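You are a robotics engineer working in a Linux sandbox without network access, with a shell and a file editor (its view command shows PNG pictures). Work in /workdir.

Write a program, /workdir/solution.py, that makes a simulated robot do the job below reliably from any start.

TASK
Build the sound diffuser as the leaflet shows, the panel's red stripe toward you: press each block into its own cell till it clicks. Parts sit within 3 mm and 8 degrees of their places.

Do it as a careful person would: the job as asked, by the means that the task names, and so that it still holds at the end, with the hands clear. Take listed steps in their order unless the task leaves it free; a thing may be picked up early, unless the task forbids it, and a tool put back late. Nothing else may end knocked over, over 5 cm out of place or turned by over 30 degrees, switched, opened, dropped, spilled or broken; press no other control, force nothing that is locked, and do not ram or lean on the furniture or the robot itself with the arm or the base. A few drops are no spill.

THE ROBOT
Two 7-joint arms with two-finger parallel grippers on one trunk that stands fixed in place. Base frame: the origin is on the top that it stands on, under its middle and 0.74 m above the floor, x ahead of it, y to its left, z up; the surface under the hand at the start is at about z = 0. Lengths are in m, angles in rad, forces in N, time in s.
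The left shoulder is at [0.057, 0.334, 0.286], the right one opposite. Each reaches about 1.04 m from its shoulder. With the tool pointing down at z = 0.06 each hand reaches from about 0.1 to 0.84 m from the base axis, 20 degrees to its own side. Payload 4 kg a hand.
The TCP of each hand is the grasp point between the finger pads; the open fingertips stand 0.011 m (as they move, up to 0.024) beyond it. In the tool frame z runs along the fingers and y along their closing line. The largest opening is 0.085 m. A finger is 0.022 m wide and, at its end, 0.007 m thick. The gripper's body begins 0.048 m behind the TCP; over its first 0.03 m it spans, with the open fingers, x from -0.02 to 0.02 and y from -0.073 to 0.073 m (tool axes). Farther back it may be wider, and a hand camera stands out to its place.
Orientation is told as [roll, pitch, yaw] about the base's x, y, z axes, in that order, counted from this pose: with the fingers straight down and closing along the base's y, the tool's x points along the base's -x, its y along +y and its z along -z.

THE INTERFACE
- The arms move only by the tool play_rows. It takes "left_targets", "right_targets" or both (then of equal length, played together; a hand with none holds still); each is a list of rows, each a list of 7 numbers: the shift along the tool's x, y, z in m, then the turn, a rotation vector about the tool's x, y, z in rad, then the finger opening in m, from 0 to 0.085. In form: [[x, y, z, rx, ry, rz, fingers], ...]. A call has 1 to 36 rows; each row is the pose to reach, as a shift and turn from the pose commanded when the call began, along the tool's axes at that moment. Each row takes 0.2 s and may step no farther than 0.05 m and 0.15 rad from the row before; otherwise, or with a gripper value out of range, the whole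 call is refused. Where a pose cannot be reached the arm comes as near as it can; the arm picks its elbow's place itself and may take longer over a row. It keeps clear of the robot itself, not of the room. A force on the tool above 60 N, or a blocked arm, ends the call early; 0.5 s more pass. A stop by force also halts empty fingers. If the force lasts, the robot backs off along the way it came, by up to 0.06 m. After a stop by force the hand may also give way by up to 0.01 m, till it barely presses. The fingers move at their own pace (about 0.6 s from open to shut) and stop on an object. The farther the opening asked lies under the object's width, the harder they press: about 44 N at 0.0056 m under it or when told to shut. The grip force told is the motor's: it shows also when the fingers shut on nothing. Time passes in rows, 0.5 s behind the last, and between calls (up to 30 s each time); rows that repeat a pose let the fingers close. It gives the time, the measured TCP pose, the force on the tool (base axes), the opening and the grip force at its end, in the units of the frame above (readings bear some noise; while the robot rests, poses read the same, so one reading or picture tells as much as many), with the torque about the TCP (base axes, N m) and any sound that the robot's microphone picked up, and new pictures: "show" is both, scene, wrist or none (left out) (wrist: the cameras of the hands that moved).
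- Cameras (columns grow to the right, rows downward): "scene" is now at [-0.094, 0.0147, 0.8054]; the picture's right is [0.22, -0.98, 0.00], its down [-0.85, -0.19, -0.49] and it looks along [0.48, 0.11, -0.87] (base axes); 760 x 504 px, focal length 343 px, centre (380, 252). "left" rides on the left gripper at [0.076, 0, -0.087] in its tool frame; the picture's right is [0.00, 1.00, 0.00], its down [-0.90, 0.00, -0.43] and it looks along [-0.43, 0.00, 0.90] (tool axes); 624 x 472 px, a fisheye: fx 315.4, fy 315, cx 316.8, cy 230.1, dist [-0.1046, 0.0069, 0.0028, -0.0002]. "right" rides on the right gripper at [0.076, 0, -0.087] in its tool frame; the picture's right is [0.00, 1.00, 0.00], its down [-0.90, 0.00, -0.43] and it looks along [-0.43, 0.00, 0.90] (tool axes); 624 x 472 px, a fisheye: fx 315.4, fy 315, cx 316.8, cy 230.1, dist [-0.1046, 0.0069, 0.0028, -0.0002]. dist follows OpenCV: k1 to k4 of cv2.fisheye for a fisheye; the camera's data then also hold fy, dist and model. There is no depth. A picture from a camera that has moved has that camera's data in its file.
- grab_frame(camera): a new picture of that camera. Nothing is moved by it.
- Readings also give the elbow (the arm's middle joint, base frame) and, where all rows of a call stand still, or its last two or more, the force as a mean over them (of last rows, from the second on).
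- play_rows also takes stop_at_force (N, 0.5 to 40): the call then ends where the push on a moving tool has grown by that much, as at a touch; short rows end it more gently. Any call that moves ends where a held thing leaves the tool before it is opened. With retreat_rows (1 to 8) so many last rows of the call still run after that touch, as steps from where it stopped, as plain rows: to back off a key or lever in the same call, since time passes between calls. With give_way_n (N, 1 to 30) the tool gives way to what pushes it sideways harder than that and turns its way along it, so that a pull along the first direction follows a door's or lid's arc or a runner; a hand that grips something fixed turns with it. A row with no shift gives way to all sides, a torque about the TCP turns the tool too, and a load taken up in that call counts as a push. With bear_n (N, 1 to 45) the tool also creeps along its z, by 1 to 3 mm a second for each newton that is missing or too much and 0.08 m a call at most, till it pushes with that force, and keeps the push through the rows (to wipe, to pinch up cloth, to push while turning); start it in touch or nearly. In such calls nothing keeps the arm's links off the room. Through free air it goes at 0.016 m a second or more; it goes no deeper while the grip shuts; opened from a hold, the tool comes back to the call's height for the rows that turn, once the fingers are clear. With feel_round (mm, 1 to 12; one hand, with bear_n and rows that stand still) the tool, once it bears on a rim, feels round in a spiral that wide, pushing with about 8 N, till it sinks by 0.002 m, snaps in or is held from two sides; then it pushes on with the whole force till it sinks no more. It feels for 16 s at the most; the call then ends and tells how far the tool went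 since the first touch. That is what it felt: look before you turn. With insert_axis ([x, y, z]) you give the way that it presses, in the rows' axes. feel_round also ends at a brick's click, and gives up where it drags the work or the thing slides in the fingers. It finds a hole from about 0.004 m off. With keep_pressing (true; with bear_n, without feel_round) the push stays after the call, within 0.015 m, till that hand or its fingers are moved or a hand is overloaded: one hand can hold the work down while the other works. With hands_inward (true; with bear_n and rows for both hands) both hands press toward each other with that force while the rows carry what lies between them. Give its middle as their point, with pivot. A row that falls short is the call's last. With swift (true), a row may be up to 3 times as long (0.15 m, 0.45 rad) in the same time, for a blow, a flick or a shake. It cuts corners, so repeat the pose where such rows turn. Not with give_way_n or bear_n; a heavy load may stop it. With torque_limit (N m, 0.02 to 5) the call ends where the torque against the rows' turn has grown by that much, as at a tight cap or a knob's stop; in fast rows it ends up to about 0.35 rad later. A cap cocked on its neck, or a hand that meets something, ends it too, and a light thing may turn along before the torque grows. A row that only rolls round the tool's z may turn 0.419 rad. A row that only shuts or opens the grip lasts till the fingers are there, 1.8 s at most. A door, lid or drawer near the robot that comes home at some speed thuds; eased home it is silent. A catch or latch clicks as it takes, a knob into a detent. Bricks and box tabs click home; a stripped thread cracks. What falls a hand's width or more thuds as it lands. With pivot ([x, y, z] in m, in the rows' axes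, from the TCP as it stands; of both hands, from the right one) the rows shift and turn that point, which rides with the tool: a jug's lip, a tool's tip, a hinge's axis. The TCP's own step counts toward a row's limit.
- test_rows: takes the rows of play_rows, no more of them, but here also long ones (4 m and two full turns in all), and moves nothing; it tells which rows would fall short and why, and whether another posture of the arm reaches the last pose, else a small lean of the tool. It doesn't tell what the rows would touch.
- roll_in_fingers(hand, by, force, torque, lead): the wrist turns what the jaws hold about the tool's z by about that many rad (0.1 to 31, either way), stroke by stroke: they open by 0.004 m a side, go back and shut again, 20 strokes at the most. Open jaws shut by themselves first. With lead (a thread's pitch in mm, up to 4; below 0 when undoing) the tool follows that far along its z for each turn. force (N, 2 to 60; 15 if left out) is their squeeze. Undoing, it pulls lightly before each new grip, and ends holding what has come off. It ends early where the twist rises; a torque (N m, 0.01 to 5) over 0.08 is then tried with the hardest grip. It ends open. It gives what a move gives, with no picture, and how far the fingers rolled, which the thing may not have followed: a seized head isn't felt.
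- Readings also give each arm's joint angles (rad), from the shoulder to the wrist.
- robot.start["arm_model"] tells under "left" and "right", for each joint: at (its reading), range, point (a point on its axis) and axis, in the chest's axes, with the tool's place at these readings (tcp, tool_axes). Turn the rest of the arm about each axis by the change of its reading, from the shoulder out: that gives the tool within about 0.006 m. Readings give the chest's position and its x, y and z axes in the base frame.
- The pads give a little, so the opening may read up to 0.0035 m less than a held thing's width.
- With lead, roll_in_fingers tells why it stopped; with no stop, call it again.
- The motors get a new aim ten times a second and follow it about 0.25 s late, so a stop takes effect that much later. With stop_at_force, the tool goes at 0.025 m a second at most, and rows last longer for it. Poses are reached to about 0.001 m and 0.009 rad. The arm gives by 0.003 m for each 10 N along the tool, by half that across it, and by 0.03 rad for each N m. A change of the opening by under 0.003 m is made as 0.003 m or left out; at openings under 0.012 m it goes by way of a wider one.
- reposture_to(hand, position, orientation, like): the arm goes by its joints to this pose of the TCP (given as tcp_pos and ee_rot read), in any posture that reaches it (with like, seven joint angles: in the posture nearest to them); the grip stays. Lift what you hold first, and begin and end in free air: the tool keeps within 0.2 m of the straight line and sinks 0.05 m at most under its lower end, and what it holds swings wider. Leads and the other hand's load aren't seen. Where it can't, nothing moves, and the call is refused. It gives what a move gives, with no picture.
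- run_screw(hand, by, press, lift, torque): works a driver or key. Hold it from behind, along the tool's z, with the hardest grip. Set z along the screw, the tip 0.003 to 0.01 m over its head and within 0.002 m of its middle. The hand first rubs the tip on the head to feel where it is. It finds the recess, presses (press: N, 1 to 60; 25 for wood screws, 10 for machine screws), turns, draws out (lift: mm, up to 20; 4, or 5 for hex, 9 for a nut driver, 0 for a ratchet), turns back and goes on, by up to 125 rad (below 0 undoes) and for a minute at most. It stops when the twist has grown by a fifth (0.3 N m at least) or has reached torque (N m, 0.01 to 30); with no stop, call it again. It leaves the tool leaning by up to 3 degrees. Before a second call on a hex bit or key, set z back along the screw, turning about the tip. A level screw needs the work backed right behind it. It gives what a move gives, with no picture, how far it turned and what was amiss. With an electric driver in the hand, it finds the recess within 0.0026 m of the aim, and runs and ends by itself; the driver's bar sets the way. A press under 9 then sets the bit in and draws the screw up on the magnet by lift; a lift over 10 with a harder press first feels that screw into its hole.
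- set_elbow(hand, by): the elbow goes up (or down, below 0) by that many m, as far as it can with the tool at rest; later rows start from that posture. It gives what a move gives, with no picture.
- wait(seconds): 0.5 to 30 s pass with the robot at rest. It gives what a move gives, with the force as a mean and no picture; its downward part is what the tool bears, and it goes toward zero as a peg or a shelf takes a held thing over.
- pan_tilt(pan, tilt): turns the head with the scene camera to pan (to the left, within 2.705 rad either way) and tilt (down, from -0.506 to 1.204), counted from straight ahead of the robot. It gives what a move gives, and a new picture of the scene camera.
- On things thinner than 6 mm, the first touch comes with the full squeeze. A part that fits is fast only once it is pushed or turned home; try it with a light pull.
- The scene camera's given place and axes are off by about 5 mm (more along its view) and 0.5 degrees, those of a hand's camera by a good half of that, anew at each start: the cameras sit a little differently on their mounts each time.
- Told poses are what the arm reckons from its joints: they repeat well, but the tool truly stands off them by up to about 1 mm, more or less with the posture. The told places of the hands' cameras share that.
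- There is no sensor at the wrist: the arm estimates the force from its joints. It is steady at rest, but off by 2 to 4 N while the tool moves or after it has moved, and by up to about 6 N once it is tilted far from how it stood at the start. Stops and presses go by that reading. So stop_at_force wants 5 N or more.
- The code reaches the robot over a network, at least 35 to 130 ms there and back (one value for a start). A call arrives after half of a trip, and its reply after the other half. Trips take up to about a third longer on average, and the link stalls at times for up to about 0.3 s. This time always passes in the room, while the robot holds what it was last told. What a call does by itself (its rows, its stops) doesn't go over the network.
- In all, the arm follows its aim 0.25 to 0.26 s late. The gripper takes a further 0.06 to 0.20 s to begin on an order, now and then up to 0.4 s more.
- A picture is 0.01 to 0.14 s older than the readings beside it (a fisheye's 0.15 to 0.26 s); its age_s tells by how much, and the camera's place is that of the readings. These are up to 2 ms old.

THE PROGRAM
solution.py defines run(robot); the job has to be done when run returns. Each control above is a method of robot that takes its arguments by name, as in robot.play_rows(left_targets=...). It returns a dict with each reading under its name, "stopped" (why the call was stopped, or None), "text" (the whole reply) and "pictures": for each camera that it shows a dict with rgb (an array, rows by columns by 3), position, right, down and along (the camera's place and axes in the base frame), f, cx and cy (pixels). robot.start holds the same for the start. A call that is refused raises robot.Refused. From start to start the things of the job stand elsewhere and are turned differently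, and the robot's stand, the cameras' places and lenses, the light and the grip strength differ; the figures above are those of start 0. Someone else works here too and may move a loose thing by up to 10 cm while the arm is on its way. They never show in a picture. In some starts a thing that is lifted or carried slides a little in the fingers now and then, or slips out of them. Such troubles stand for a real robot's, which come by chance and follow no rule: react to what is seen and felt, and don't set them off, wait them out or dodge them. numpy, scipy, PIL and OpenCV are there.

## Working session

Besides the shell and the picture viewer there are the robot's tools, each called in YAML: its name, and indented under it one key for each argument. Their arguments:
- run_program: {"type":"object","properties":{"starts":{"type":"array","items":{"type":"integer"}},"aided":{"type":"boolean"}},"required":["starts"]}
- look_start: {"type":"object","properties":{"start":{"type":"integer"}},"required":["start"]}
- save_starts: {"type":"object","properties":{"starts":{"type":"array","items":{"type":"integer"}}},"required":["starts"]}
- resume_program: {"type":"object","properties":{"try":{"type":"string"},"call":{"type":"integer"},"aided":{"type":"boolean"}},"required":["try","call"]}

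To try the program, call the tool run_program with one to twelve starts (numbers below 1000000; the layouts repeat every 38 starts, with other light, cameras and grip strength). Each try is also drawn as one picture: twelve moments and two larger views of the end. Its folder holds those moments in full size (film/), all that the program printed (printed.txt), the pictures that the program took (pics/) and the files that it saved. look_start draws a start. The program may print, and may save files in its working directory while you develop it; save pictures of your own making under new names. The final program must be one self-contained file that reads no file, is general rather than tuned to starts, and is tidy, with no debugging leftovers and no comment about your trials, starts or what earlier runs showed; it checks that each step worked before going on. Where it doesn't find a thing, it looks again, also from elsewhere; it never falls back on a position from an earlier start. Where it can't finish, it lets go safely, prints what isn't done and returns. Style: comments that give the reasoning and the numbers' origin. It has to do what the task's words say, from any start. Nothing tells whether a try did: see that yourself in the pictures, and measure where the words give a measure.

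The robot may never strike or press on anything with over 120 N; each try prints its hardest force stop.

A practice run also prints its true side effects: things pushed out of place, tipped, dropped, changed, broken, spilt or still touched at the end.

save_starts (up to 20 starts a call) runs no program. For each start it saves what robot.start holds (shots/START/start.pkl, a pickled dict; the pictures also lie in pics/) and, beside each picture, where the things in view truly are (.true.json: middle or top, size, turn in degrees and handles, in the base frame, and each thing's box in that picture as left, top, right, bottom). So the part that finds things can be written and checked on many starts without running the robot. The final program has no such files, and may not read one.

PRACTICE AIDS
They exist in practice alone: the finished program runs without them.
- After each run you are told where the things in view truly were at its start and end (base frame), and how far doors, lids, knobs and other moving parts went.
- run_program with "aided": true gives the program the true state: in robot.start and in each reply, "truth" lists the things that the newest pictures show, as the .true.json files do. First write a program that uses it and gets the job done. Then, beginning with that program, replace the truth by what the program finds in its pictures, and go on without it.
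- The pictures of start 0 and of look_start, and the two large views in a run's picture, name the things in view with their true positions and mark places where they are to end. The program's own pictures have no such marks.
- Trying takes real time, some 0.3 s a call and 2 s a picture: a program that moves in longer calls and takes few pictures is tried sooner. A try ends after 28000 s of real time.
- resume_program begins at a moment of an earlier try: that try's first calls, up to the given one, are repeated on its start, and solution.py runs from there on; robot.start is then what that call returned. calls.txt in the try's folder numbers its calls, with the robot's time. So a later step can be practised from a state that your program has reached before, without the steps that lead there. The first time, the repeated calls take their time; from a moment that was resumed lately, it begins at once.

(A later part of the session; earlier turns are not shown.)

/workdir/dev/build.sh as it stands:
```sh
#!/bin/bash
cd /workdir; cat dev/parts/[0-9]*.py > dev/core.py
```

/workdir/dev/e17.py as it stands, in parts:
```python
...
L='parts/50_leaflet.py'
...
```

resume_program:
  try: "025_start93"
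  call: 559
  aided: true

```text
start 93: the program ran to its end; ended at 1244 s after 42 calls; force stops 0; side effects: none; picture: runs/031_start93/film.png
truly, at the start (base frame, m): white diffuser block middle [0.135, 0.109, 0.024], turned -129.0 degrees; white diffuser block middle [0.116, -0.01, 0.024], turned 73.0 degrees; white diffuser block middle [0.171, 0.272, 0.015], turned 173.0 degrees; white diffuser block middle [0.517, 0.142, 0.021], turned 135.0 degrees; white diffuser block middle [0.765, 0.016, 0.024], turned 152.0 degrees; yellow diffuser block middle [0.615, 0.179, 0.019], turned 84.0 degrees; yellow diffuser block middle [0.173, 0.179, 0.019], turned -116.0 degrees; yellow diffuser block middle [0.245, 0.153, 0.024], turned 86.0 degrees; yellow diffuser block middle [0.702, 0.011, 0.028], turned 64.0 degrees; teal diffuser block middle [0.257, 0.064, 0.028], turned 169.0 degrees; teal diffuser block middle [0.719, 0.122, 0.028], turned 85.0 degrees; teal diffuser block middle [0.649, 0.107, 0.028], turned 83.0 degrees; teal diffuser block middle [0.597, -0.1, 0.049], turned -178.0 degrees; brown diffuser block middle [0.105, -0.1, 0.062], turned -180.0 degrees; brown diffuser block middle [0.194, -0.135, 0.028], turned -123.0 degrees; brown diffuser block middle [0.658, -0.071, 0.028], turned -69.0 degrees
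truly, at the end (base frame, m): white diffuser block middle [0.337, 0.01, 0.042], turned -90.0 degrees; white diffuser block middle [0.421, -0.074, 0.042], turned 91.0 degrees; white diffuser block middle [0.379, 0.052, 0.042], turned -180.0 degrees; white diffuser block middle [0.505, 0.01, 0.042], turned -179.0 degrees; white diffuser block middle [0.463, -0.032, 0.042], turned -180.0 degrees; yellow diffuser block middle [0.421, 0.01, 0.055], turned 91.0 degrees; yellow diffuser block middle [0.505, -0.074, 0.055], turned 90.0 degrees; yellow diffuser block middle [0.379, -0.032, 0.055], turned -89.0 degrees; yellow diffuser block middle [0.337, 0.052, 0.055], turned 91.0 degrees; teal diffuser block middle [0.379, -0.074, 0.067], turned -90.0 degrees; teal diffuser block middle [0.337, -0.032, 0.067], turned 91.0 degrees; teal diffuser block middle [0.505, 0.052, 0.067], turned 0.0 degrees; teal diffuser block middle [0.463, 0.01, 0.067], turned -180.0 degrees; brown diffuser block middle [0.105, -0.1, 0.062], turned -180.0 degrees; brown diffuser block middle [0.194, -0.135, 0.028], turned -122.0 degrees; brown diffuser block middle [0.658, -0.071, 0.028], turned -94.0 degrees
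[597] debug stop
[601] Not done. Blocks still to press in: {'brown': 4}
```

```bash
cd /workdir; dev/build.sh; cp dev/core.py solution.py; diff dev/core_025.py solution.py; awk 'length>120' solution.py | wc -l; python -m pyflakes solution.py 2>/dev/null; python -c "import solution"
```

```text
1280c1280,1283
<     room = lambda poses: parts.at(*poses).gaps(obstacles).reshape(len(poses), -1).min(1)
---
>     # The hand has to go round the arm's own shoulder; the arm itself stops some 2 cm short of that.
>     shoulder = Boxes.bars(arm.shoulder[None], arm.shoulder[None] + UP * 0.1, LINK_RADIUS + 0.02)
>     in_the_way = Boxes.join([obstacles, shoulder])
>     room = lambda poses: parts.at(*poses).gaps(in_the_way).reshape(len(poses), -1).min(1)
1454,1456c1457
<         if path:
<             self.travel(arm, path, opening=OPEN)
<         if not path or arm.awkward(arm.q):
---
>         if not path or not self.move(arm, path, opening=OPEN) or arm.awkward(arm.q):
1468,1469c1469,1470
<         arm wide, so the hand first rises and goes as near to them as it can."""
<         high = Pose(np.r_[arm.pose.p[:2], goals[0].p[2]], arm.pose.R)
---
>         arm wide, so the hand first rises, comes out ahead of the shoulder and goes as near to them as it can."""
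>         high = Pose(np.r_[arm.pose.p[:2], PARKING[2]], arm.pose.R)
1470a1472,1473
>         if high.p[0] < PARKING[0]:
>             self.move(arm, line(arm.pose, Pose(np.r_[PARKING[0], high.p[1:]], high.R)))
0
```

run_program:
  starts: [95,96,97,98,99,100]

```text
start 95: the program ran to its end; ended at 1398 s after 661 calls; force stops 0; side effects: none; picture: runs/032_start95/film.png
truly, at the start (base frame, m): white diffuser block middle [0.274, 0.212, 0.015], turned 89.0 degrees; white diffuser block middle [0.263, -0.006, 0.024], turned 113.0 degrees; white diffuser block middle [0.144, 0.114, 0.024], turned 69.0 degrees; white diffuser block middle [0.559, 0.123, 0.024], turned -23.0 degrees; white diffuser block middle [0.735, 0.114, 0.024], turned 21.0 degrees; yellow diffuser block middle [0.819, 0.009, 0.019], turned -106.0 degrees; yellow diffuser block middle [0.067, 0.169, 0.019], turned -11.0 degrees; yellow diffuser block middle [0.326, 0.145, 0.025], turned 90.0 degrees; yellow diffuser block middle [0.647, 0.159, 0.023], turned 115.0 degrees; teal diffuser block middle [0.124, 0.051, 0.028], turned 103.0 degrees; teal diffuser block middle [0.708, -0.009, 0.028], turned -172.0 degrees; teal diffuser block middle [0.814, 0.07, 0.019], turned -29.0 degrees; teal diffuser block middle [0.379, -0.196, 0.019], turned -71.0 degrees; brown diffuser block middle [0.054, -0.125, 0.026], turned -180.0 degrees; brown diffuser block middle [0.157, -0.163, 0.026], turned -94.0 degrees; brown diffuser block middle [0.47, 0.147, 0.024], turned 90.0 degrees
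truly, at the end (base frame, m): white diffuser block middle [0.378, 0.054, 0.042], turned 90.0 degrees; white diffuser block middle [0.336, 0.012, 0.042], turned 90.0 degrees; white diffuser block middle [0.462, -0.03, 0.042], turned 0.0 degrees; white diffuser block middle [0.42, -0.072, 0.042], turned 0.0 degrees; yellow diffuser block middle [0.504, -0.072, 0.055], turned -90.0 degrees; yellow diffuser block middle [0.378, -0.03, 0.055], turned 90.0 degrees; yellow diffuser block middle [0.42, 0.012, 0.055], turned 90.0 degrees; yellow diffuser block middle [0.336, 0.054, 0.055], turned 90.0 degrees; teal diffuser block middle [0.336, -0.03, 0.067], turned 0.0 degrees; teal diffuser block middle [0.462, 0.012, 0.067], turned 90.0 degrees; teal diffuser block middle [0.504, 0.054, 0.067], turned 90.0 degrees; teal diffuser block middle [0.378, -0.072, 0.067], turned 90.0 degrees; brown diffuser block middle [0.504, -0.03, 0.08], turned 89.0 degrees; brown diffuser block middle [0.42, 0.054, 0.08], turned 0.0 degrees; brown diffuser block middle [0.378, 0.012, 0.08], turned -1.0 degrees; brown diffuser block middle [0.462, -0.072, 0.08], turned 180.0 degrees
Trying again: the block slipped out of the fingers
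Trying again: the block slipped out of the fingers
Trying again: the block slipped out of the fingers
Done: every block is pressed home in its cell.

start 96: the program ran to its end; ended at 1902 s after 888 calls; force stops 0; side effects: none; picture: runs/032_start96/film.png
truly, at the start (base frame, m): white diffuser block middle [0.115, 0.111, 0.024], turned 159.0 degrees; white diffuser block middle [0.179, -0.018, 0.024], turned -99.0 degrees; white diffuser block middle [0.347, 0.195, 0.015], turned 30.0 degrees; white diffuser block middle [0.739, 0.093, 0.024], turned -12.0 degrees; white diffuser block middle [0.534, 0.185, 0.015], turned 89.0 degrees; yellow diffuser block middle [0.81, 0.143, 0.019], turned 57.0 degrees; yellow diffuser block middle [0.273, 0.124, 0.028], turned 100.0 degrees; yellow diffuser block middle [0.196, 0.11, 0.028], turned 67.0 degrees; yellow diffuser block middle [0.671, 0.022, 0.028], turned -75.0 degrees; teal diffuser block middle [0.179, 0.172, 0.019], turned 15.0 degrees; teal diffuser block middle [0.604, 0.034, 0.028], turned -42.0 degrees; teal diffuser block middle [0.796, -0.019, 0.025], turned 0.0 degrees; teal diffuser block middle [0.361, -0.182, 0.024], turned -90.0 degrees; brown diffuser block middle [0.105, -0.1, 0.062], turned 180.0 degrees; brown diffuser block middle [0.189, -0.147, 0.028], turned -77.0 degrees; brown diffuser block middle [0.695, -0.076, 0.028], turned -72.0 degrees
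truly, at the end (base frame, m): white diffuser block middle [0.419, -0.072, 0.042], turned 180.0 degrees; white diffuser block middle [0.336, 0.012, 0.042], turned -90.0 degrees; white diffuser block middle [0.378, 0.054, 0.042], turned 0.0 degrees; white diffuser block middle [0.461, -0.03, 0.042], turned 0.0 degrees; yellow diffuser block middle [0.503, -0.072, 0.055], turned 180.0 degrees; yellow diffuser block middle [0.42, 0.012, 0.055], turned -90.0 degrees; yellow diffuser block middle [0.377, -0.03, 0.055], turned 179.0 degrees; yellow diffuser block middle [0.336, 0.054, 0.055], turned 90.0 degrees; teal diffuser block middle [0.377, -0.072, 0.067], turned 180.0 degrees; teal diffuser block middle [0.504, 0.054, 0.067], turned 89.0 degrees; teal diffuser block middle [0.462, 0.012, 0.067], turned 90.0 degrees; teal diffuser block middle [0.335, -0.03, 0.067], turned -90.0 degrees; brown diffuser block middle [0.378, 0.012, 0.08], turned 180.0 degrees; brown diffuser block middle [0.503, -0.03, 0.08], turned -180.0 degrees; brown diffuser block middle [0.42, 0.054, 0.08], turned -90.0 degrees; brown diffuser block middle [0.461, -0.072, 0.08], turned 90.0 degrees
Trying again: the block slipped out of the fingers
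Trying again: the block slipped out of the fingers
Trying again: the block slipped out of the fingers
Trying again: the block slipped out of the fingers
Trying again: the block slipped out of the fingers
Trying again: the block slipped out of the fingers
Trying again: the block slipped out of the fingers
Trying again: the block slipped out of the fingers
Done: every block is pressed home in its cell.

start 97: the program ran to its end; ended at 2139 s after 974 calls; force stops 0; side effects: none; picture: runs/032_start97/film.png
truly, at the start (base frame, m): white diffuser block middle [0.104, 0.107, 0.024], turned -142.0 degrees; white diffuser block middle [0.204, 0.204, 0.015], turned -90.0 degrees; white diffuser block middle [0.195, 0.124, 0.024], turned -114.0 degrees; white diffuser block middle [0.613, -0.03, 0.024], turned -61.0 degrees; white diffuser block middle [0.819, 0.152, 0.015], turned 136.0 degrees; yellow diffuser block middle [0.801, 0.041, 0.019], turned -121.0 degrees; yellow diffuser block middle [0.285, 0.177, 0.019], turned -71.0 degrees; yellow diffuser block middle [0.189, 0.034, 0.028], turned -61.0 degrees; yellow diffuser block middle [0.519, 0.144, 0.025], turned 90.0 degrees; teal diffuser block middle [0.11, 0.043, 0.028], turned -140.0 degrees; teal diffuser block middle [0.64, 0.169, 0.019], turned 159.0 degrees; teal diffuser block middle [0.726, 0.034, 0.028], turned 128.0 degrees; teal diffuser block middle [0.597, -0.1, 0.049], turned -178.0 degrees; brown diffuser block middle [0.114, -0.057, 0.028], turned -97.0 degrees; brown diffuser block middle [0.192, -0.066, 0.028], turned -96.0 degrees; brown diffuser block middle [0.666, -0.1, 0.062], turned -179.0 degrees
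truly, at the end (base frame, m): white diffuser block middle [0.419, -0.074, 0.042], turned -179.0 degrees; white diffuser block middle [0.377, 0.052, 0.042], turned -90.0 degrees; white diffuser block middle [0.335, 0.01, 0.042], turned -89.0 degrees; white diffuser block middle [0.503, 0.01, 0.042], turned -89.0 degrees; white diffuser block middle [0.461, -0.032, 0.042], turned -179.0 degrees; yellow diffuser block middle [0.503, -0.074, 0.055], turned -180.0 degrees; yellow diffuser block middle [0.419, 0.01, 0.055], turned 90.0 degrees; yellow diffuser block middle [0.377, -0.032, 0.055], turned 90.0 degrees; yellow diffuser block middle [0.335, 0.052, 0.055], turned 90.0 degrees; teal diffuser block middle [0.335, -0.032, 0.067], turned 179.0 degrees; teal diffuser block middle [0.503, 0.052, 0.067], turned 90.0 degrees; teal diffuser block middle [0.377, -0.074, 0.067], turned 0.0 degrees; teal diffuser block middle [0.461, 0.01, 0.067], turned -180.0 degrees; brown diffuser block middle [0.419, 0.052, 0.08], turned 0.0 degrees; brown diffuser block middle [0.377, 0.01, 0.08], turned 90.0 degrees; brown diffuser block middle [0.503, -0.032, 0.08], turned -179.0 degrees
Trying again: no way for the right arm
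Trying again: the fingers did not shut on the white block's faces
Trying again: no way for the left arm
Trying again: the block did not click, so it is upside down
Trying again: the fingers did not shut on the yellow block's faces
Trying again: the fingers did not shut on the yellow block's faces
Trying again: the block did not click, so it is upside down
Trying again: the block did not click, so it is upside down
Done: every block is pressed home in its cell.

start 98: the program ran to its end; ended at 1391 s after 681 calls; force stops 0; side effects: none; picture: runs/032_start98/film.png
truly, at the start (base frame, m): white diffuser block middle [0.161, 0.056, 0.024], turned 99.0 degrees; white diffuser block middle [0.376, 0.235, 0.015], turned -85.0 degrees; white diffuser block middle [0.172, -0.009, 0.024], turned -173.0 degrees; white diffuser block middle [0.692, 0.261, 0.015], turned -97.0 degrees; white diffuser block middle [0.767, 0.034, 0.024], turned 108.0 degrees; yellow diffuser block middle [0.78, 0.112, 0.026], turned 2.0 degrees; yellow diffuser block middle [0.251, 0.087, 0.028], turned -92.0 degrees; yellow diffuser block middle [0.243, -0.01, 0.037], turned -180.0 degrees; yellow diffuser block middle [0.669, 0.049, 0.028], turned 102.0 degrees; teal diffuser block middle [0.185, 0.178, 0.019], turned -2.0 degrees; teal diffuser block middle [0.701, 0.144, 0.025], turned 90.0 degrees; teal diffuser block middle [0.626, 0.153, 0.025], turned 90.0 degrees; teal diffuser block middle [0.364, -0.183, 0.024], turned -90.0 degrees; brown diffuser block middle [0.1, -0.12, 0.028], turned -153.0 degrees; brown diffuser block middle [0.194, -0.071, 0.028], turned -104.0 degrees; brown diffuser block middle [0.666, -0.079, 0.028], turned -57.0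 degrees
truly, at the end (base frame, m): white diffuser block middle [0.336, 0.011, 0.042], turned 90.0 degrees; white diffuser block middle [0.378, 0.053, 0.042], turned -90.0 degrees; white diffuser block middle [0.42, -0.073, 0.042], turned 180.0 degrees; white diffuser block middle [0.462, -0.031, 0.042], turned 90.0 degrees; yellow diffuser block middle [0.504, -0.073, 0.055], turned 0.0 degrees; yellow diffuser block middle [0.378, -0.031, 0.055], turned 90.0 degrees; yellow diffuser block middle [0.336, 0.053, 0.055], turned -180.0 degrees; yellow diffuser block middle [0.42, 0.011, 0.055], turned 90.0 degrees; teal diffuser block middle [0.504, 0.053, 0.067], turned 90.0 degrees; teal diffuser block middle [0.336, -0.031, 0.067], turned 0.0 degrees; teal diffuser block middle [0.462, 0.011, 0.067], turned -91.0 degrees; teal diffuser block middle [0.378, -0.073, 0.067], turned 0.0 degrees; brown diffuser block middle [0.462, -0.073, 0.08], turned 89.0 degrees; brown diffuser block middle [0.42, 0.053, 0.08], turned 89.0 degrees; brown diffuser block middle [0.504, -0.031, 0.08], turned 89.0 degrees; brown diffuser block middle [0.378, 0.011, 0.08], turned 180.0 degrees
Trying again: the block slipped out of the fingers
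Trying again: the block slipped out of the fingers
Trying again: the block slipped out of the fingers
Trying again: the block slipped out of the fingers
Done: every block is pressed home in its cell.

start 99: the program ran to its end; ended at 1472 s after 694 calls; force stops 0; side effects: none; picture: runs/032_start99/film.png
truly, at the start (base frame, m): white diffuser block middle [0.26, 0.018, 0.024], turned -94.0 degrees; white diffuser block middle [0.113, 0.12, 0.024], turned 161.0 degrees; white diffuser block middle [0.109, 0.047, 0.024], turned -81.0 degrees; white diffuser block middle [0.64, 0.007, 0.024], turned -122.0 degrees; white diffuser block middle [0.575, -0.032, 0.024], turned -77.0 degrees; yellow diffuser block middle [0.579, 0.115, 0.028], turned 43.0 degrees; yellow diffuser block middle [0.126, -0.009, 0.028], turned -38.0 degrees; yellow diffuser block middle [0.318, 0.147, 0.025], turned 90.0 degrees; yellow diffuser block middle [0.81, 0.068, 0.019], turned 175.0 degrees; teal diffuser block middle [0.183, 0.155, 0.019], turned -177.0 degrees; teal diffuser block middle [0.82, -0.038, 0.019], turned -145.0 degrees; teal diffuser block middle [0.712, 0.155, 0.019], turned 81.0 degrees; teal diffuser block middle [0.413, -0.176, 0.024], turned -90.0 degrees; brown diffuser block middle [0.098, -0.112, 0.028], turned -171.0 degrees; brown diffuser block middle [0.262, -0.063, 0.028], turned -105.0 degrees; brown diffuser block middle [0.666, -0.1, 0.062], turned -179.0 degrees
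truly, at the end (base frame, m): white diffuser block middle [0.378, 0.054, 0.042], turned -91.0 degrees; white diffuser block middle [0.335, 0.012, 0.042], turned 179.0 degrees; white diffuser block middle [0.419, -0.072, 0.042], turned -1.0 degrees; white diffuser block middle [0.503, 0.012, 0.042], turned -91.0 degrees; white diffuser block middle [0.461, -0.03, 0.042], turned -91.0 degrees; yellow diffuser block middle [0.503, -0.072, 0.055], turned 179.0 degrees; yellow diffuser block middle [0.336, 0.054, 0.055], turned -1.0 degrees; yellow diffuser block middle [0.419, 0.012, 0.055], turned -1.0 degrees; yellow diffuser block middle [0.377, -0.03, 0.055], turned -90.0 degrees; teal diffuser block middle [0.504, 0.054, 0.067], turned 91.0 degrees; teal diffuser block middle [0.377, -0.072, 0.067], turned 90.0 degrees; teal diffuser block middle [0.461, 0.012, 0.067], turned 180.0 degrees; teal diffuser block middle [0.335, -0.03, 0.067], turned -1.0 degrees; brown diffuser block middle [0.377, 0.012, 0.08], turned -90.0 degrees; brown diffuser block middle [0.42, 0.054, 0.08], turned 90.0 degrees; brown diffuser block middle [0.503, -0.03, 0.08], turned 180.0 degrees
Trying again: the block did not click, so it is upside down
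Done: every block is pressed home in its cell.

start 100: the program ran to its end; ended at 1895 s after 890 calls; force stops 0; side effects: none; picture: runs/032_start100/film.png
truly, at the start (base frame, m): white diffuser block middle [0.181, 0.05, 0.024], turned -42.0 degrees; white diffuser block middle [0.151, 0.253, 0.015], turned -73.0 degrees; white diffuser block middle [0.221, 0.149, 0.02], turned -147.0 degrees; white diffuser block middle [0.653, 0.137, 0.022], turned -71.0 degrees; white diffuser block middle [0.746, 0.185, 0.015], turned -68.0 degrees; yellow diffuser block middle [0.548, 0.126, 0.028], turned 94.0 degrees; yellow diffuser block middle [0.141, 0.127, 0.028], turned 97.0 degrees; yellow diffuser block middle [0.243, -0.01, 0.037], turned -180.0 degrees; yellow diffuser block middle [0.682, -0.04, 0.028], turned -73.0 degrees; teal diffuser block middle [0.377, 0.154, 0.024], turned 77.0 degrees; teal diffuser block middle [0.599, 0.028, 0.028], turned -119.0 degrees; teal diffuser block middle [0.656, 0.067, 0.028], turned -20.0 degrees; teal diffuser block middle [0.606, -0.11, 0.028], turned -68.0 degrees; brown diffuser block middle [0.105, -0.163, 0.026], turned -90.0 degrees; brown diffuser block middle [0.252, -0.093, 0.028], turned -69.0 degrees; brown diffuser block middle [0.666, -0.1, 0.062], turned -179.0 degrees
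truly, at the end (base frame, m): white diffuser block middle [0.336, 0.011, 0.042], turned 0.0 degrees; white diffuser block middle [0.462, -0.032, 0.042], turned 0.0 degrees; white diffuser block middle [0.378, 0.053, 0.042], turned -179.0 degrees; white diffuser block middle [0.42, -0.074, 0.042], turned -90.0 degrees; yellow diffuser block middle [0.42, 0.01, 0.055], turned 90.0 degrees; yellow diffuser block middle [0.378, -0.031, 0.055], turned 0.0 degrees; yellow diffuser block middle [0.336, 0.053, 0.055], turned 179.0 degrees; yellow diffuser block middle [0.504, -0.074, 0.055], turned 89.0 degrees; teal diffuser block middle [0.504, 0.052, 0.067], turned 0.0 degrees; teal diffuser block middle [0.462, 0.01, 0.067], turned -90.0 degrees; teal diffuser block middle [0.378, -0.073, 0.067], turned 89.0 degrees; teal diffuser block middle [0.336, -0.031, 0.067], turned 179.0 degrees; brown diffuser block middle [0.378, 0.011, 0.08], turned 90.0 degrees; brown diffuser block middle [0.42, 0.052, 0.08], turned 91.0 degrees; brown diffuser block middle [0.504, -0.032, 0.08], turned 180.0 degrees; brown diffuser block middle [0.462, -0.074, 0.08], turned -180.0 degrees
Trying again: the block did not click, so it is upside down
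Trying again: the block slipped out of the fingers
Trying again: the block slipped out of the fingers
Trying again: the block did not click, so it is upside down
Trying again: the block slipped out of the fingers
Trying again: the block slipped out of the fingers
Trying again: the block did not click, so it is upside down
Trying again: the block slipped out of the fingers
Trying again: the block slipped out of the fingers
Done: every block is pressed home in its cell.
```

```bash
cd /workdir; cmp solution.py dev/core.py && cmp solution.py runs/032_start100/solution.py && echo same; ls runs | tail -8
```

```text
same
031_start93
032_start100
032_start95
032_start96
032_start97
032_start98
032_start99
x93
```

run_program:
  starts: [101,102,103,104,105,106]

```text
start 101: the program ran to its end; ended at 1470 s after 712 calls; force stops 0; side effects: none; picture: runs/033_start101/film.png
truly, at the start (base frame, m): white diffuser block middle [0.374, 0.242, 0.015], turned 147.0 degrees; white diffuser block middle [0.372, 0.126, 0.024], turned 38.0 degrees; white diffuser block middle [0.211, 0.076, 0.024], turned 111.0 degrees; white diffuser block middle [0.814, 0.066, 0.015], turned 75.0 degrees; white diffuser block middle [0.682, 0.099, 0.024], turned -49.0 degrees; yellow diffuser block middle [0.588, 0.155, 0.024], turned 90.0 degrees; yellow diffuser block middle [0.16, 0.145, 0.025], turned 90.0 degrees; yellow diffuser block middle [0.227, 0.0, 0.028], turned 160.0 degrees; yellow diffuser block middle [0.505, 0.14, 0.026], turned 90.0 degrees; teal diffuser block middle [0.144, 0.049, 0.028], turned -115.0 degrees; teal diffuser block middle [0.703, -0.014, 0.028], turned -97.0 degrees; teal diffuser block middle [0.68, 0.175, 0.019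], turned 97.0 degrees; teal diffuser block middle [0.39, -0.167, 0.026], turned -90.0 degrees; brown diffuser block middle [0.1, -0.123, 0.028], turned -86.0 degrees; brown diffuser block middle [0.174, -0.155, 0.028], turned -90.0 degrees; brown diffuser block middle [0.572, -0.087, 0.028], turned -98.0 degrees
truly, at the end (base frame, m): white diffuser block middle [0.337, 0.011, 0.042], turned 179.0 degrees; white diffuser block middle [0.379, 0.053, 0.042], turned 0.0 degrees; white diffuser block middle [0.421, -0.073, 0.042], turned 90.0 degrees; white diffuser block middle [0.463, -0.031, 0.042], turned 90.0 degrees; white diffuser block middle [0.505, 0.011, 0.042], turned -90.0 degrees; yellow diffuser block middle [0.337, 0.053, 0.055], turned 90.0 degrees; yellow diffuser block middle [0.505, -0.073, 0.055], turned -180.0 degrees; yellow diffuser block middle [0.379, -0.031, 0.055], turned 89.0 degrees; yellow diffuser block middle [0.421, 0.011, 0.055], turned 90.0 degrees; teal diffuser block middle [0.379, -0.073, 0.067], turned 90.0 degrees; teal diffuser block middle [0.337, -0.031, 0.067], turned 90.0 degrees; teal diffuser block middle [0.463, 0.011, 0.067], turned 90.0 degrees; teal diffuser block middle [0.505, 0.053, 0.067], turned -180.0 degrees; brown diffuser block middle [0.379, 0.011, 0.08], turned 89.0 degrees; brown diffuser block middle [0.505, -0.031, 0.08], turned 89.0 degrees; brown diffuser block middle [0.463, -0.073, 0.08], turned 89.0 degrees
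Trying again: the block did not click, so it is upside down
Trying again: the block did not click, so it is upside down
Done: every block is pressed home in its cell.

start 102: the program ran to its end; ended at 1598 s after 718 calls; force stops 0; side effects: none; picture: runs/033_start102/film.png
truly, at the start (base frame, m): white diffuser block middle [0.255, 0.09, 0.024], turned 104.0 degrees; white diffuser block middle [0.175, 0.02, 0.024], turned -30.0 degrees; white diffuser block middle [0.071, 0.222, 0.015], turned 70.0 degrees; white diffuser block middle [0.85, -0.025, 0.015], turned -171.0 degrees; white diffuser block middle [0.708, 0.088, 0.024], turned -1.0 degrees; yellow diffuser block middle [0.809, 0.056, 0.019], turned 22.0 degrees; yellow diffuser block middle [0.181, 0.087, 0.028], turned 103.0 degrees; yellow diffuser block middle [0.243, -0.01, 0.037], turned -180.0 degrees; yellow diffuser block middle [0.65, 0.169, 0.019], turned 140.0 degrees; teal diffuser block middle [0.229, 0.168, 0.024], turned 90.0 degrees; teal diffuser block middle [0.823, 0.122, 0.019], turned -42.0 degrees; teal diffuser block middle [0.737, 0.178, 0.019], turned -156.0 degrees; teal diffuser block middle [0.452, -0.183, 0.019], turned 169.0 degrees; brown diffuser block middle [0.06, -0.133, 0.026], turned -180.0 degrees; brown diffuser block middle [0.133, -0.103, 0.028], turned -107.0 degrees; brown diffuser block middle [0.666, -0.1, 0.062], turned -179.0 degrees
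truly, at the end (base frame, m): white diffuser block middle [0.337, 0.012, 0.042], turned 89.0 degrees; white diffuser block middle [0.42, -0.073, 0.042], turned 0.0 degrees; white diffuser block middle [0.379, 0.054, 0.042], turned 90.0 degrees; white diffuser block middle [0.463, -0.031, 0.042], turned 90.0 degrees; white diffuser block middle [0.505, 0.011, 0.042], turned 0.0 degrees; yellow diffuser block middle [0.421, 0.011, 0.055], turned 0.0 degrees; yellow diffuser block middle [0.379, -0.03, 0.055], turned 89.0 degrees; yellow diffuser block middle [0.337, 0.054, 0.055], turned 179.0 degrees; yellow diffuser block middle [0.504, -0.073, 0.055], turned 90.0 degrees; teal diffuser block middle [0.337, -0.03, 0.067], turned 89.0 degrees; teal diffuser block middle [0.463, 0.011, 0.067], turned 89.0 degrees; teal diffuser block middle [0.505, 0.053, 0.067], turned 90.0 degrees; teal diffuser block middle [0.378, -0.072, 0.067], turned -91.0 degrees; brown diffuser block middle [0.462, -0.073, 0.08], turned 90.0 degrees; brown diffuser block middle [0.421, 0.053, 0.08], turned -90.0 degrees; brown diffuser block middle [0.505, -0.031, 0.08], turned 179.0 degrees
Trying again: the block slipped out of the fingers
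Trying again: no way for the right arm
Trying again: the block did not click, so it is upside down
Trying again: the block did not click, so it is upside down
Done: every block is pressed home in its cell.

start 103: the program ran to its end; ended at 1719 s after 805 calls; force stops 0; side effects: none; picture: runs/033_start103/film.png
truly, at the start (base frame, m): white diffuser block middle [0.118, 0.051, 0.024], turned -141.0 degrees; white diffuser block middle [0.217, 0.12, 0.024], turned 166.0 degrees; white diffuser block middle [0.381, 0.158, 0.015], turned 156.0 degrees; white diffuser block middle [0.601, -0.019, 0.024], turned -180.0 degrees; white diffuser block middle [0.798, 0.261, 0.015], turned -149.0 degrees; yellow diffuser block middle [0.662, 0.004, 0.028], turned -166.0 degrees; yellow diffuser block middle [0.109, 0.152, 0.024], turned 90.0 degrees; yellow diffuser block middle [0.229, 0.179, 0.019], turned 4.0 degrees; yellow diffuser block middle [0.671, 0.176, 0.019], turned 152.0 degrees; teal diffuser block middle [0.151, -0.015, 0.028], turned -117.0 degrees; teal diffuser block middle [0.589, 0.075, 0.028], turned -117.0 degrees; teal diffuser block middle [0.797, 0.061, 0.024], turned 0.0 degrees; teal diffuser block middle [0.429, -0.145, 0.028], turned -94.0 degrees; brown diffuser block middle [0.113, -0.119, 0.028], turned -121.0 degrees; brown diffuser block middle [0.184, -0.148, 0.028], turned -98.0 degrees; brown diffuser block middle [0.603, -0.081, 0.028], turned -107.0 degrees
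truly, at the end (base frame, m): white diffuser block middle [0.421, -0.073, 0.042], turned -180.0 degrees; white diffuser block middle [0.337, 0.011, 0.042], turned 180.0 degrees; white diffuser block middle [0.379, 0.053, 0.042], turned -180.0 degrees; white diffuser block middle [0.505, 0.011, 0.042], turned 180.0 degrees; white diffuser block middle [0.463, -0.031, 0.042], turned -180.0 degrees; yellow diffuser block middle [0.337, 0.053, 0.055], turned 90.0 degrees; yellow diffuser block middle [0.421, 0.011, 0.055], turned 90.0 degrees; yellow diffuser block middle [0.505, -0.073, 0.055], turned -179.0 degrees; yellow diffuser block middle [0.379, -0.031, 0.055], turned 91.0 degrees; teal diffuser block middle [0.505, 0.053, 0.067], turned 90.0 degrees; teal diffuser block middle [0.463, 0.011, 0.067], turned 90.0 degrees; teal diffuser block middle [0.379, -0.073, 0.067], turned 90.0 degrees; teal diffuser block middle [0.337, -0.031, 0.067], turned 90.0 degrees; brown diffuser block middle [0.379, 0.011, 0.08], turned -90.0 degrees; brown diffuser block middle [0.463, -0.073, 0.08], turned -90.0 degrees; brown diffuser block middle [0.505, -0.031, 0.08], turned -180.0 degrees
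Trying again: the fingers touched something on their way down
Trying again: the fingers touched something on their way down
Trying again: the block slipped out of the fingers
Trying again: the block slipped out of the fingers
Done: every block is pressed home in its cell.

start 104: the program ran to its end; ended at 1280 s after 596 calls; force stops 0; side effects: none; picture: runs/033_start104/film.png
truly, at the start (base frame, m): white diffuser block middle [0.208, 0.259, 0.015], turned -90.0 degrees; white diffuser block middle [0.251, 0.087, 0.024], turned 10.0 degrees; white diffuser block middle [0.344, 0.152, 0.02], turned 28.0 degrees; white diffuser block middle [0.499, 0.137, 0.022], turned -119.0 degrees; white diffuser block middle [0.759, 0.126, 0.024], turned 141.0 degrees; yellow diffuser block middle [0.631, 0.099, 0.028], turned 3.0 degrees; yellow diffuser block middle [0.238, 0.175, 0.019], turned 47.0 degrees; yellow diffuser block middle [0.094, 0.152, 0.024], turned 90.0 degrees; yellow diffuser block middle [0.576, -0.01, 0.028], turned -59.0 degrees; teal diffuser block middle [0.15, 0.075, 0.028], turned 34.0 degrees; teal diffuser block middle [0.593, 0.161, 0.019], turned -163.0 degrees; teal diffuser block middle [0.751, 0.055, 0.028], turned -54.0 degrees; teal diffuser block middle [0.43, -0.199, 0.019], turned 75.0 degrees; brown diffuser block middle [0.114, -0.049, 0.028], turned -7.0 degrees; brown diffuser block middle [0.253, -0.069, 0.028], turned -7.0 degrees; brown diffuser block middle [0.601, -0.075, 0.028], turned 111.0 degrees
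truly, at the end (base frame, m): white diffuser block middle [0.462, -0.03, 0.042], turned -90.0 degrees; white diffuser block middle [0.336, 0.012, 0.042], turned 1.0 degrees; white diffuser block middle [0.378, 0.054, 0.042], turned 0.0 degrees; white diffuser block middle [0.504, 0.012, 0.042], turned -90.0 degrees; white diffuser block middle [0.42, -0.072, 0.042], turned 90.0 degrees; yellow diffuser block middle [0.378, -0.03, 0.055], turned 90.0 degrees; yellow diffuser block middle [0.336, 0.054, 0.055], turned 0.0 degrees; yellow diffuser block middle [0.42, 0.012, 0.055], turned 90.0 degrees; yellow diffuser block middle [0.504, -0.072, 0.055], turned 90.0 degrees; teal diffuser block middle [0.504, 0.054, 0.067], turned 90.0 degrees; teal diffuser block middle [0.462, 0.012, 0.067], turned 1.0 degrees; teal diffuser block middle [0.336, -0.03, 0.067], turned 0.0 degrees; teal diffuser block middle [0.378, -0.072, 0.067], turned 90.0 degrees; brown diffuser block middle [0.42, 0.054, 0.08], turned 90.0 degrees; brown diffuser block middle [0.462, -0.072, 0.08], turned 90.0 degrees; brown diffuser block middle [0.378, 0.012, 0.08], turned 90.0 degrees
Trying again: the fingers did not shut on the yellow block's faces
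Done: every block is pressed home in its cell.

start 105: the program ran to its end; ended at 1332 s after 629 calls; force stops 0; side effects: none; picture: runs/033_start105/film.png
truly, at the start (base frame, m): white diffuser block middle [0.228, 0.148, 0.019], turned -92.0 degrees; white diffuser block middle [0.242, 0.007, 0.024], turned 167.0 degrees; white diffuser block middle [0.384, 0.175, 0.015], turned 114.0 degrees; white diffuser block middle [0.734, 0.023, 0.024], turned -108.0 degrees; white diffuser block middle [0.678, -0.053, 0.024], turned 88.0 degrees; yellow diffuser block middle [0.822, 0.086, 0.019], turned 50.0 degrees; yellow diffuser block middle [0.307, 0.147, 0.025], turned 90.0 degrees; yellow diffuser block middle [0.147, 0.147, 0.025], turned 90.0 degrees; yellow diffuser block middle [0.808, -0.02, 0.019], turned 26.0 degrees; teal diffuser block middle [0.174, -0.01, 0.049], turned 176.0 degrees; teal diffuser block middle [0.738, 0.085, 0.028], turned -12.0 degrees; teal diffuser block middle [0.667, 0.167, 0.019], turned -20.0 degrees; teal diffuser block middle [0.513, -0.147, 0.028], turned -71.0 degrees; brown diffuser block middle [0.107, -0.15, 0.028], turned -91.0 degrees; brown diffuser block middle [0.181, -0.167, 0.026], turned -90.0 degrees; brown diffuser block middle [0.481, 0.141, 0.026], turned 90.0 degrees
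truly, at the end (base frame, m): white diffuser block middle [0.377, 0.053, 0.042], turned -89.0 degrees; white diffuser block middle [0.336, 0.01, 0.042], turned -180.0 degrees; white diffuser block middle [0.421, -0.073, 0.042], turned 91.0 degrees; white diffuser block middle [0.462, -0.031, 0.042], turned -89.0 degrees; yellow diffuser block middle [0.505, -0.072, 0.055], turned 91.0 degrees; yellow diffuser block middle [0.42, 0.011, 0.055], turned 91.0 degrees; yellow diffuser block middle [0.335, 0.052, 0.055], turned 90.0 degrees; yellow diffuser block middle [0.378, -0.031, 0.055], turned 90.0 degrees; teal diffuser block middle [0.336, -0.032, 0.067], turned -180.0 degrees; teal diffuser block middle [0.503, 0.054, 0.067], turned 91.0 degrees; teal diffuser block middle [0.462, 0.011, 0.067], turned 91.0 degrees; teal diffuser block middle [0.379, -0.073, 0.067], turned 90.0 degrees; brown diffuser block middle [0.419, 0.053, 0.08], turned 1.0 degrees; brown diffuser block middle [0.463, -0.073, 0.08], turned 90.0 degrees; brown diffuser block middle [0.378, 0.011, 0.08], turned 91.0 degrees; brown diffuser block middle [0.504, -0.03, 0.08], turned -179.0 degrees
Trying again: no white block is in sight and in reach
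Trying again: the white block is no longer there
Done: every block is pressed home in its cell.

start 106: the program ran to its end; ended at 1561 s after 737 calls; force stops 0; side effects: none; picture: runs/033_start106/film.png
truly, at the start (base frame, m): white diffuser block middle [0.13, 0.052, 0.024], turned 10.0 degrees; white diffuser block middle [0.191, 0.143, 0.021], turned -15.0 degrees; white diffuser block middle [0.231, 0.064, 0.024], turned -102.0 degrees; white diffuser block middle [0.605, 0.124, 0.024], turned 20.0 degrees; white diffuser block middle [0.684, 0.091, 0.024], turned 106.0 degrees; yellow diffuser block middle [0.731, -0.003, 0.028], turned -23.0 degrees; yellow diffuser block middle [0.099, 0.153, 0.024], turned 90.0 degrees; yellow diffuser block middle [0.384, 0.162, 0.019], turned -95.0 degrees; yellow diffuser block middle [0.812, 0.055, 0.019], turned 61.0 degrees; teal diffuser block middle [0.135, -0.019, 0.028], turned -92.0 degrees; teal diffuser block middle [0.651, -0.038, 0.028], turned -120.0 degrees; teal diffuser block middle [0.703, 0.177, 0.019], turned -79.0 degrees; teal diffuser block middle [0.414, -0.16, 0.025], turned -90.0 degrees; brown diffuser block middle [0.109, -0.162, 0.026], turned -90.0 degrees; brown diffuser block middle [0.245, -0.086, 0.028], turned -75.0 degrees; brown diffuser block middle [0.588, -0.068, 0.028], turned -84.0 degrees
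truly, at the end (base frame, m): white diffuser block middle [0.42, -0.073, 0.042], turned 0.0 degrees; white diffuser block middle [0.378, 0.054, 0.042], turned -1.0 degrees; white diffuser block middle [0.336, 0.012, 0.042], turned -90.0 degrees; white diffuser block middle [0.462, -0.031, 0.042], turned 90.0 degrees; yellow diffuser block middle [0.378, -0.03, 0.055], turned 90.0 degrees; yellow diffuser block middle [0.336, 0.054, 0.055], turned 89.0 degrees; yellow diffuser block middle [0.42, 0.011, 0.055], turned 90.0 degrees; yellow diffuser block middle [0.504, -0.073, 0.055], turned 90.0 degrees; teal diffuser block middle [0.336, -0.03, 0.067], turned 90.0 degrees; teal diffuser block middle [0.378, -0.072, 0.067], turned 90.0 degrees; teal diffuser block middle [0.504, 0.053, 0.067], turned 90.0 degrees; teal diffuser block middle [0.462, 0.011, 0.067], turned 90.0 degrees; brown diffuser block middle [0.504, -0.031, 0.08], turned 90.0 degrees; brown diffuser block middle [0.378, 0.012, 0.08], turned 89.0 degrees; brown diffuser block middle [0.462, -0.073, 0.08], turned 90.0 degrees; brown diffuser block middle [0.42, 0.053, 0.08], turned 90.0 degrees
Trying again: the block did not click, so it is upside down
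Done: every block is pressed home in its cell.
```

```bash
cd /workdir; python - <<'E'
import glob, cv2, numpy as np
runs=[f'runs/032_start{n}' for n in range(95,101)]+[f'runs/033_start{n}' for n in range(101,107)]
close,wide=[],[]
for r in runs:
    im=cv2.imread(sorted(glob.glob(r+'/film/11_*.png'))[0])
    c=cv2.resize(im[130:230,270:370],(320,320),interpolation=cv2.INTER_CUBIC)
    w=cv2.resize(im,(400,250),interpolation=cv2.INTER_AREA)
    for i in (c,w): cv2.putText(i,r.split('start')[1],(4,18),0,.6,(0,255,255),2)
    close.append(c); wide.append(w)
sheet=lambda L:np.vstack([np.hstack(L[i:i+4]) for i in range(0,12,4)])
cv2.imwrite('dev/ends033_close.jpg',sheet(close),[1,92]); cv2.imwrite('dev/ends033_wide.jpg',sheet(wide),[1,90])
E
cat runs/03[23]_start*/printed.txt | sort | uniq -c | sort -rn; grep -lc "slipped" runs/03[23]_start*/printed.txt | wc -l; cmp solution.py runs/033_start106/solution.py && echo same; grep -nE "open\(|pickle|truth|import " solution.py; grep -niE "#.*(trial|start [0-9]|earlier run|debug|todo)" solution.py
```

```text
     24 Trying again: the block slipped out of the fingers
     12 Trying again: the block did not click, so it is upside down
     12 Done: every block is pressed home in its cell.
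      3 Trying again: the fingers did not shut on the yellow block's faces
      2 Trying again: the fingers touched something on their way down
      2 Trying again: no way for the right arm
      1 Trying again: the white block is no longer there
      1 Trying again: the fingers did not shut on the white block's faces
      1 Trying again: no white block is in sight and in reach
      1 Trying again: no way for the left arm
6
same
16:import itertools
17:from collections import Counter, namedtuple
19:import cv2
20:import numpy as np
21:from scipy.optimize import least_squares, linear_sum_assignment
22:from scipy.spatial.transform import Rotation
23:from scipy.special import ndtr
```

View /workdir/dev/ends033_close.jpg

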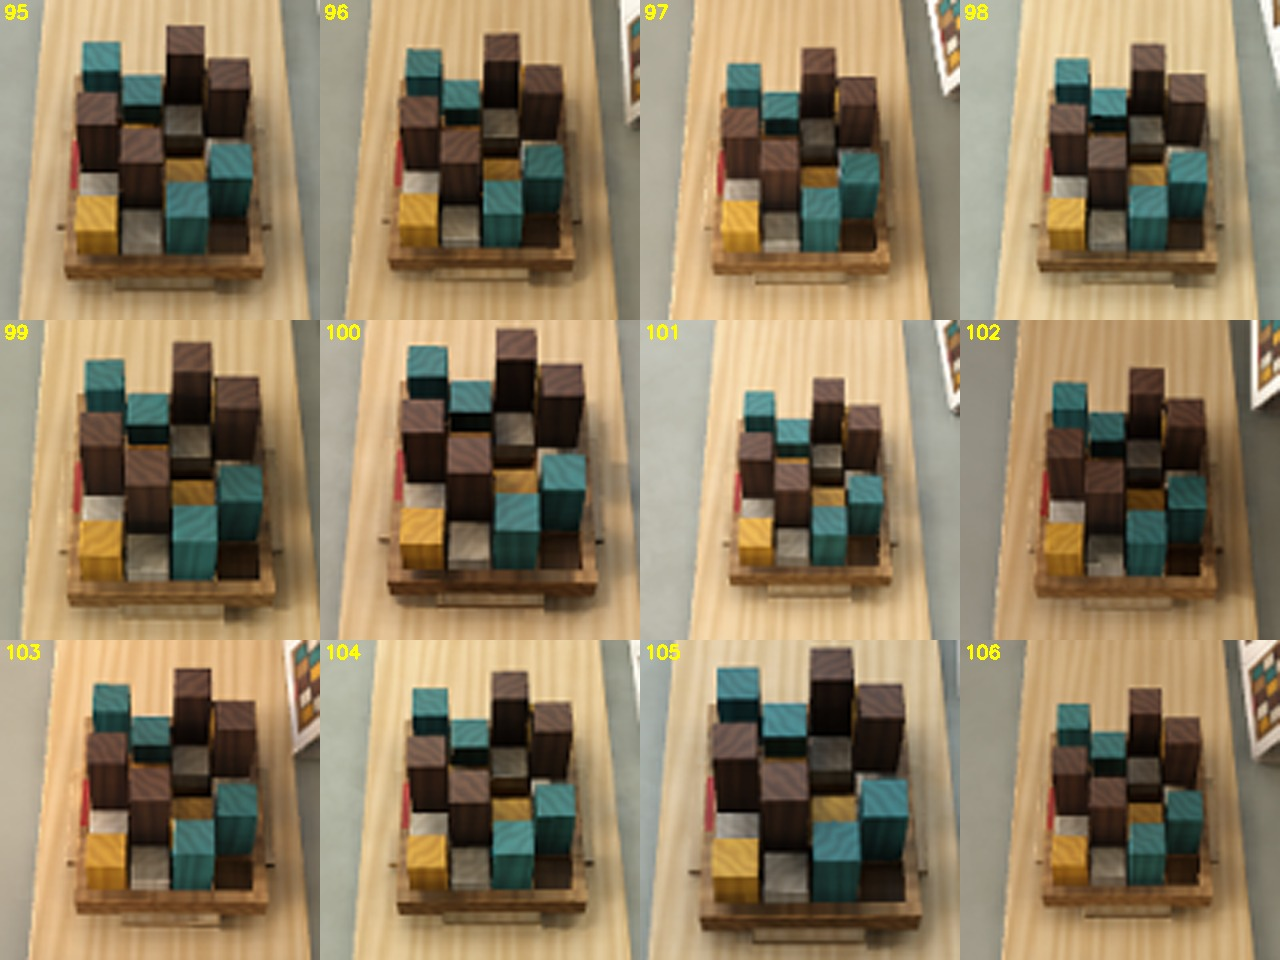

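View /workdir/dev/ends033_wide.jpg

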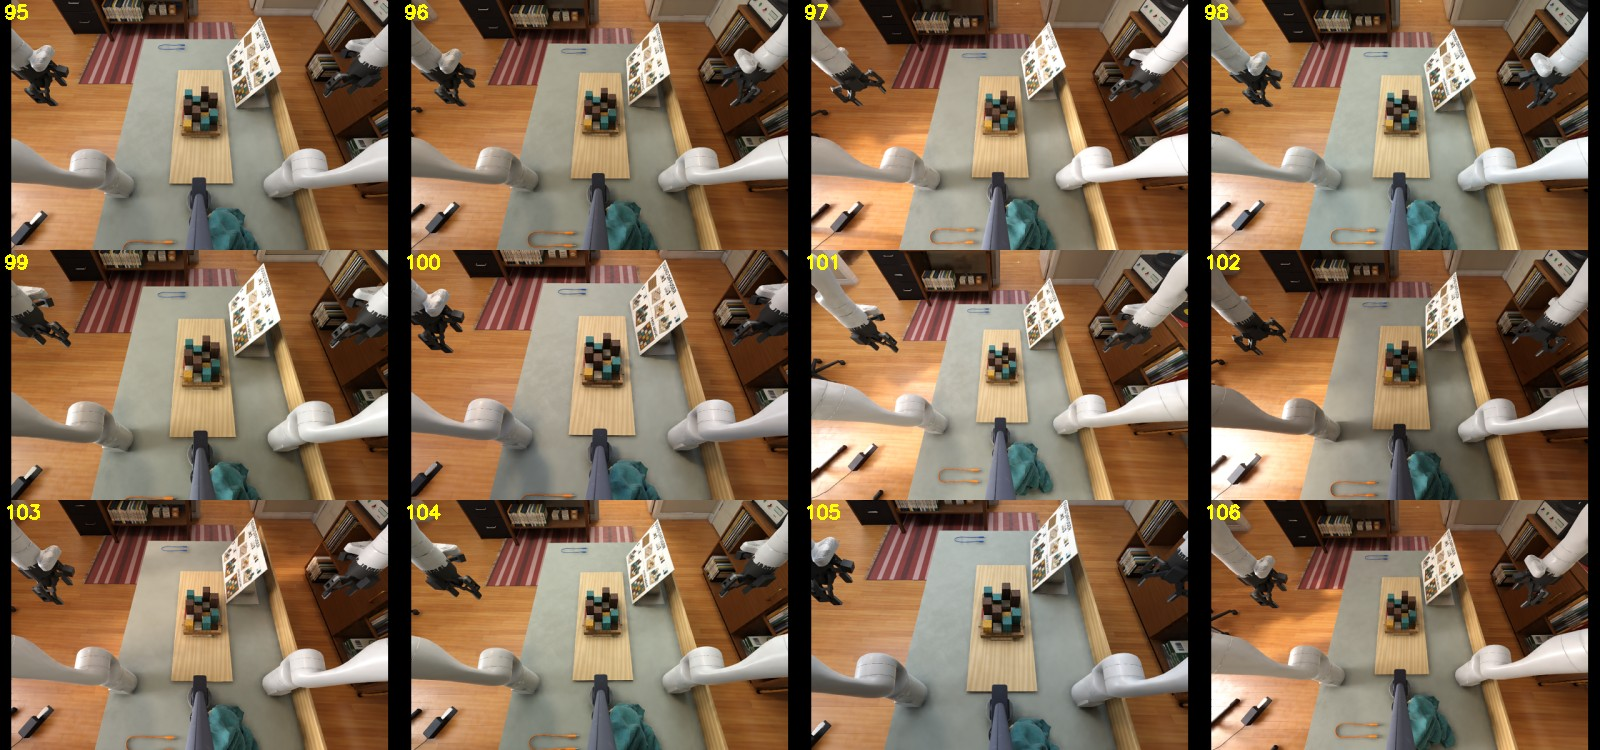

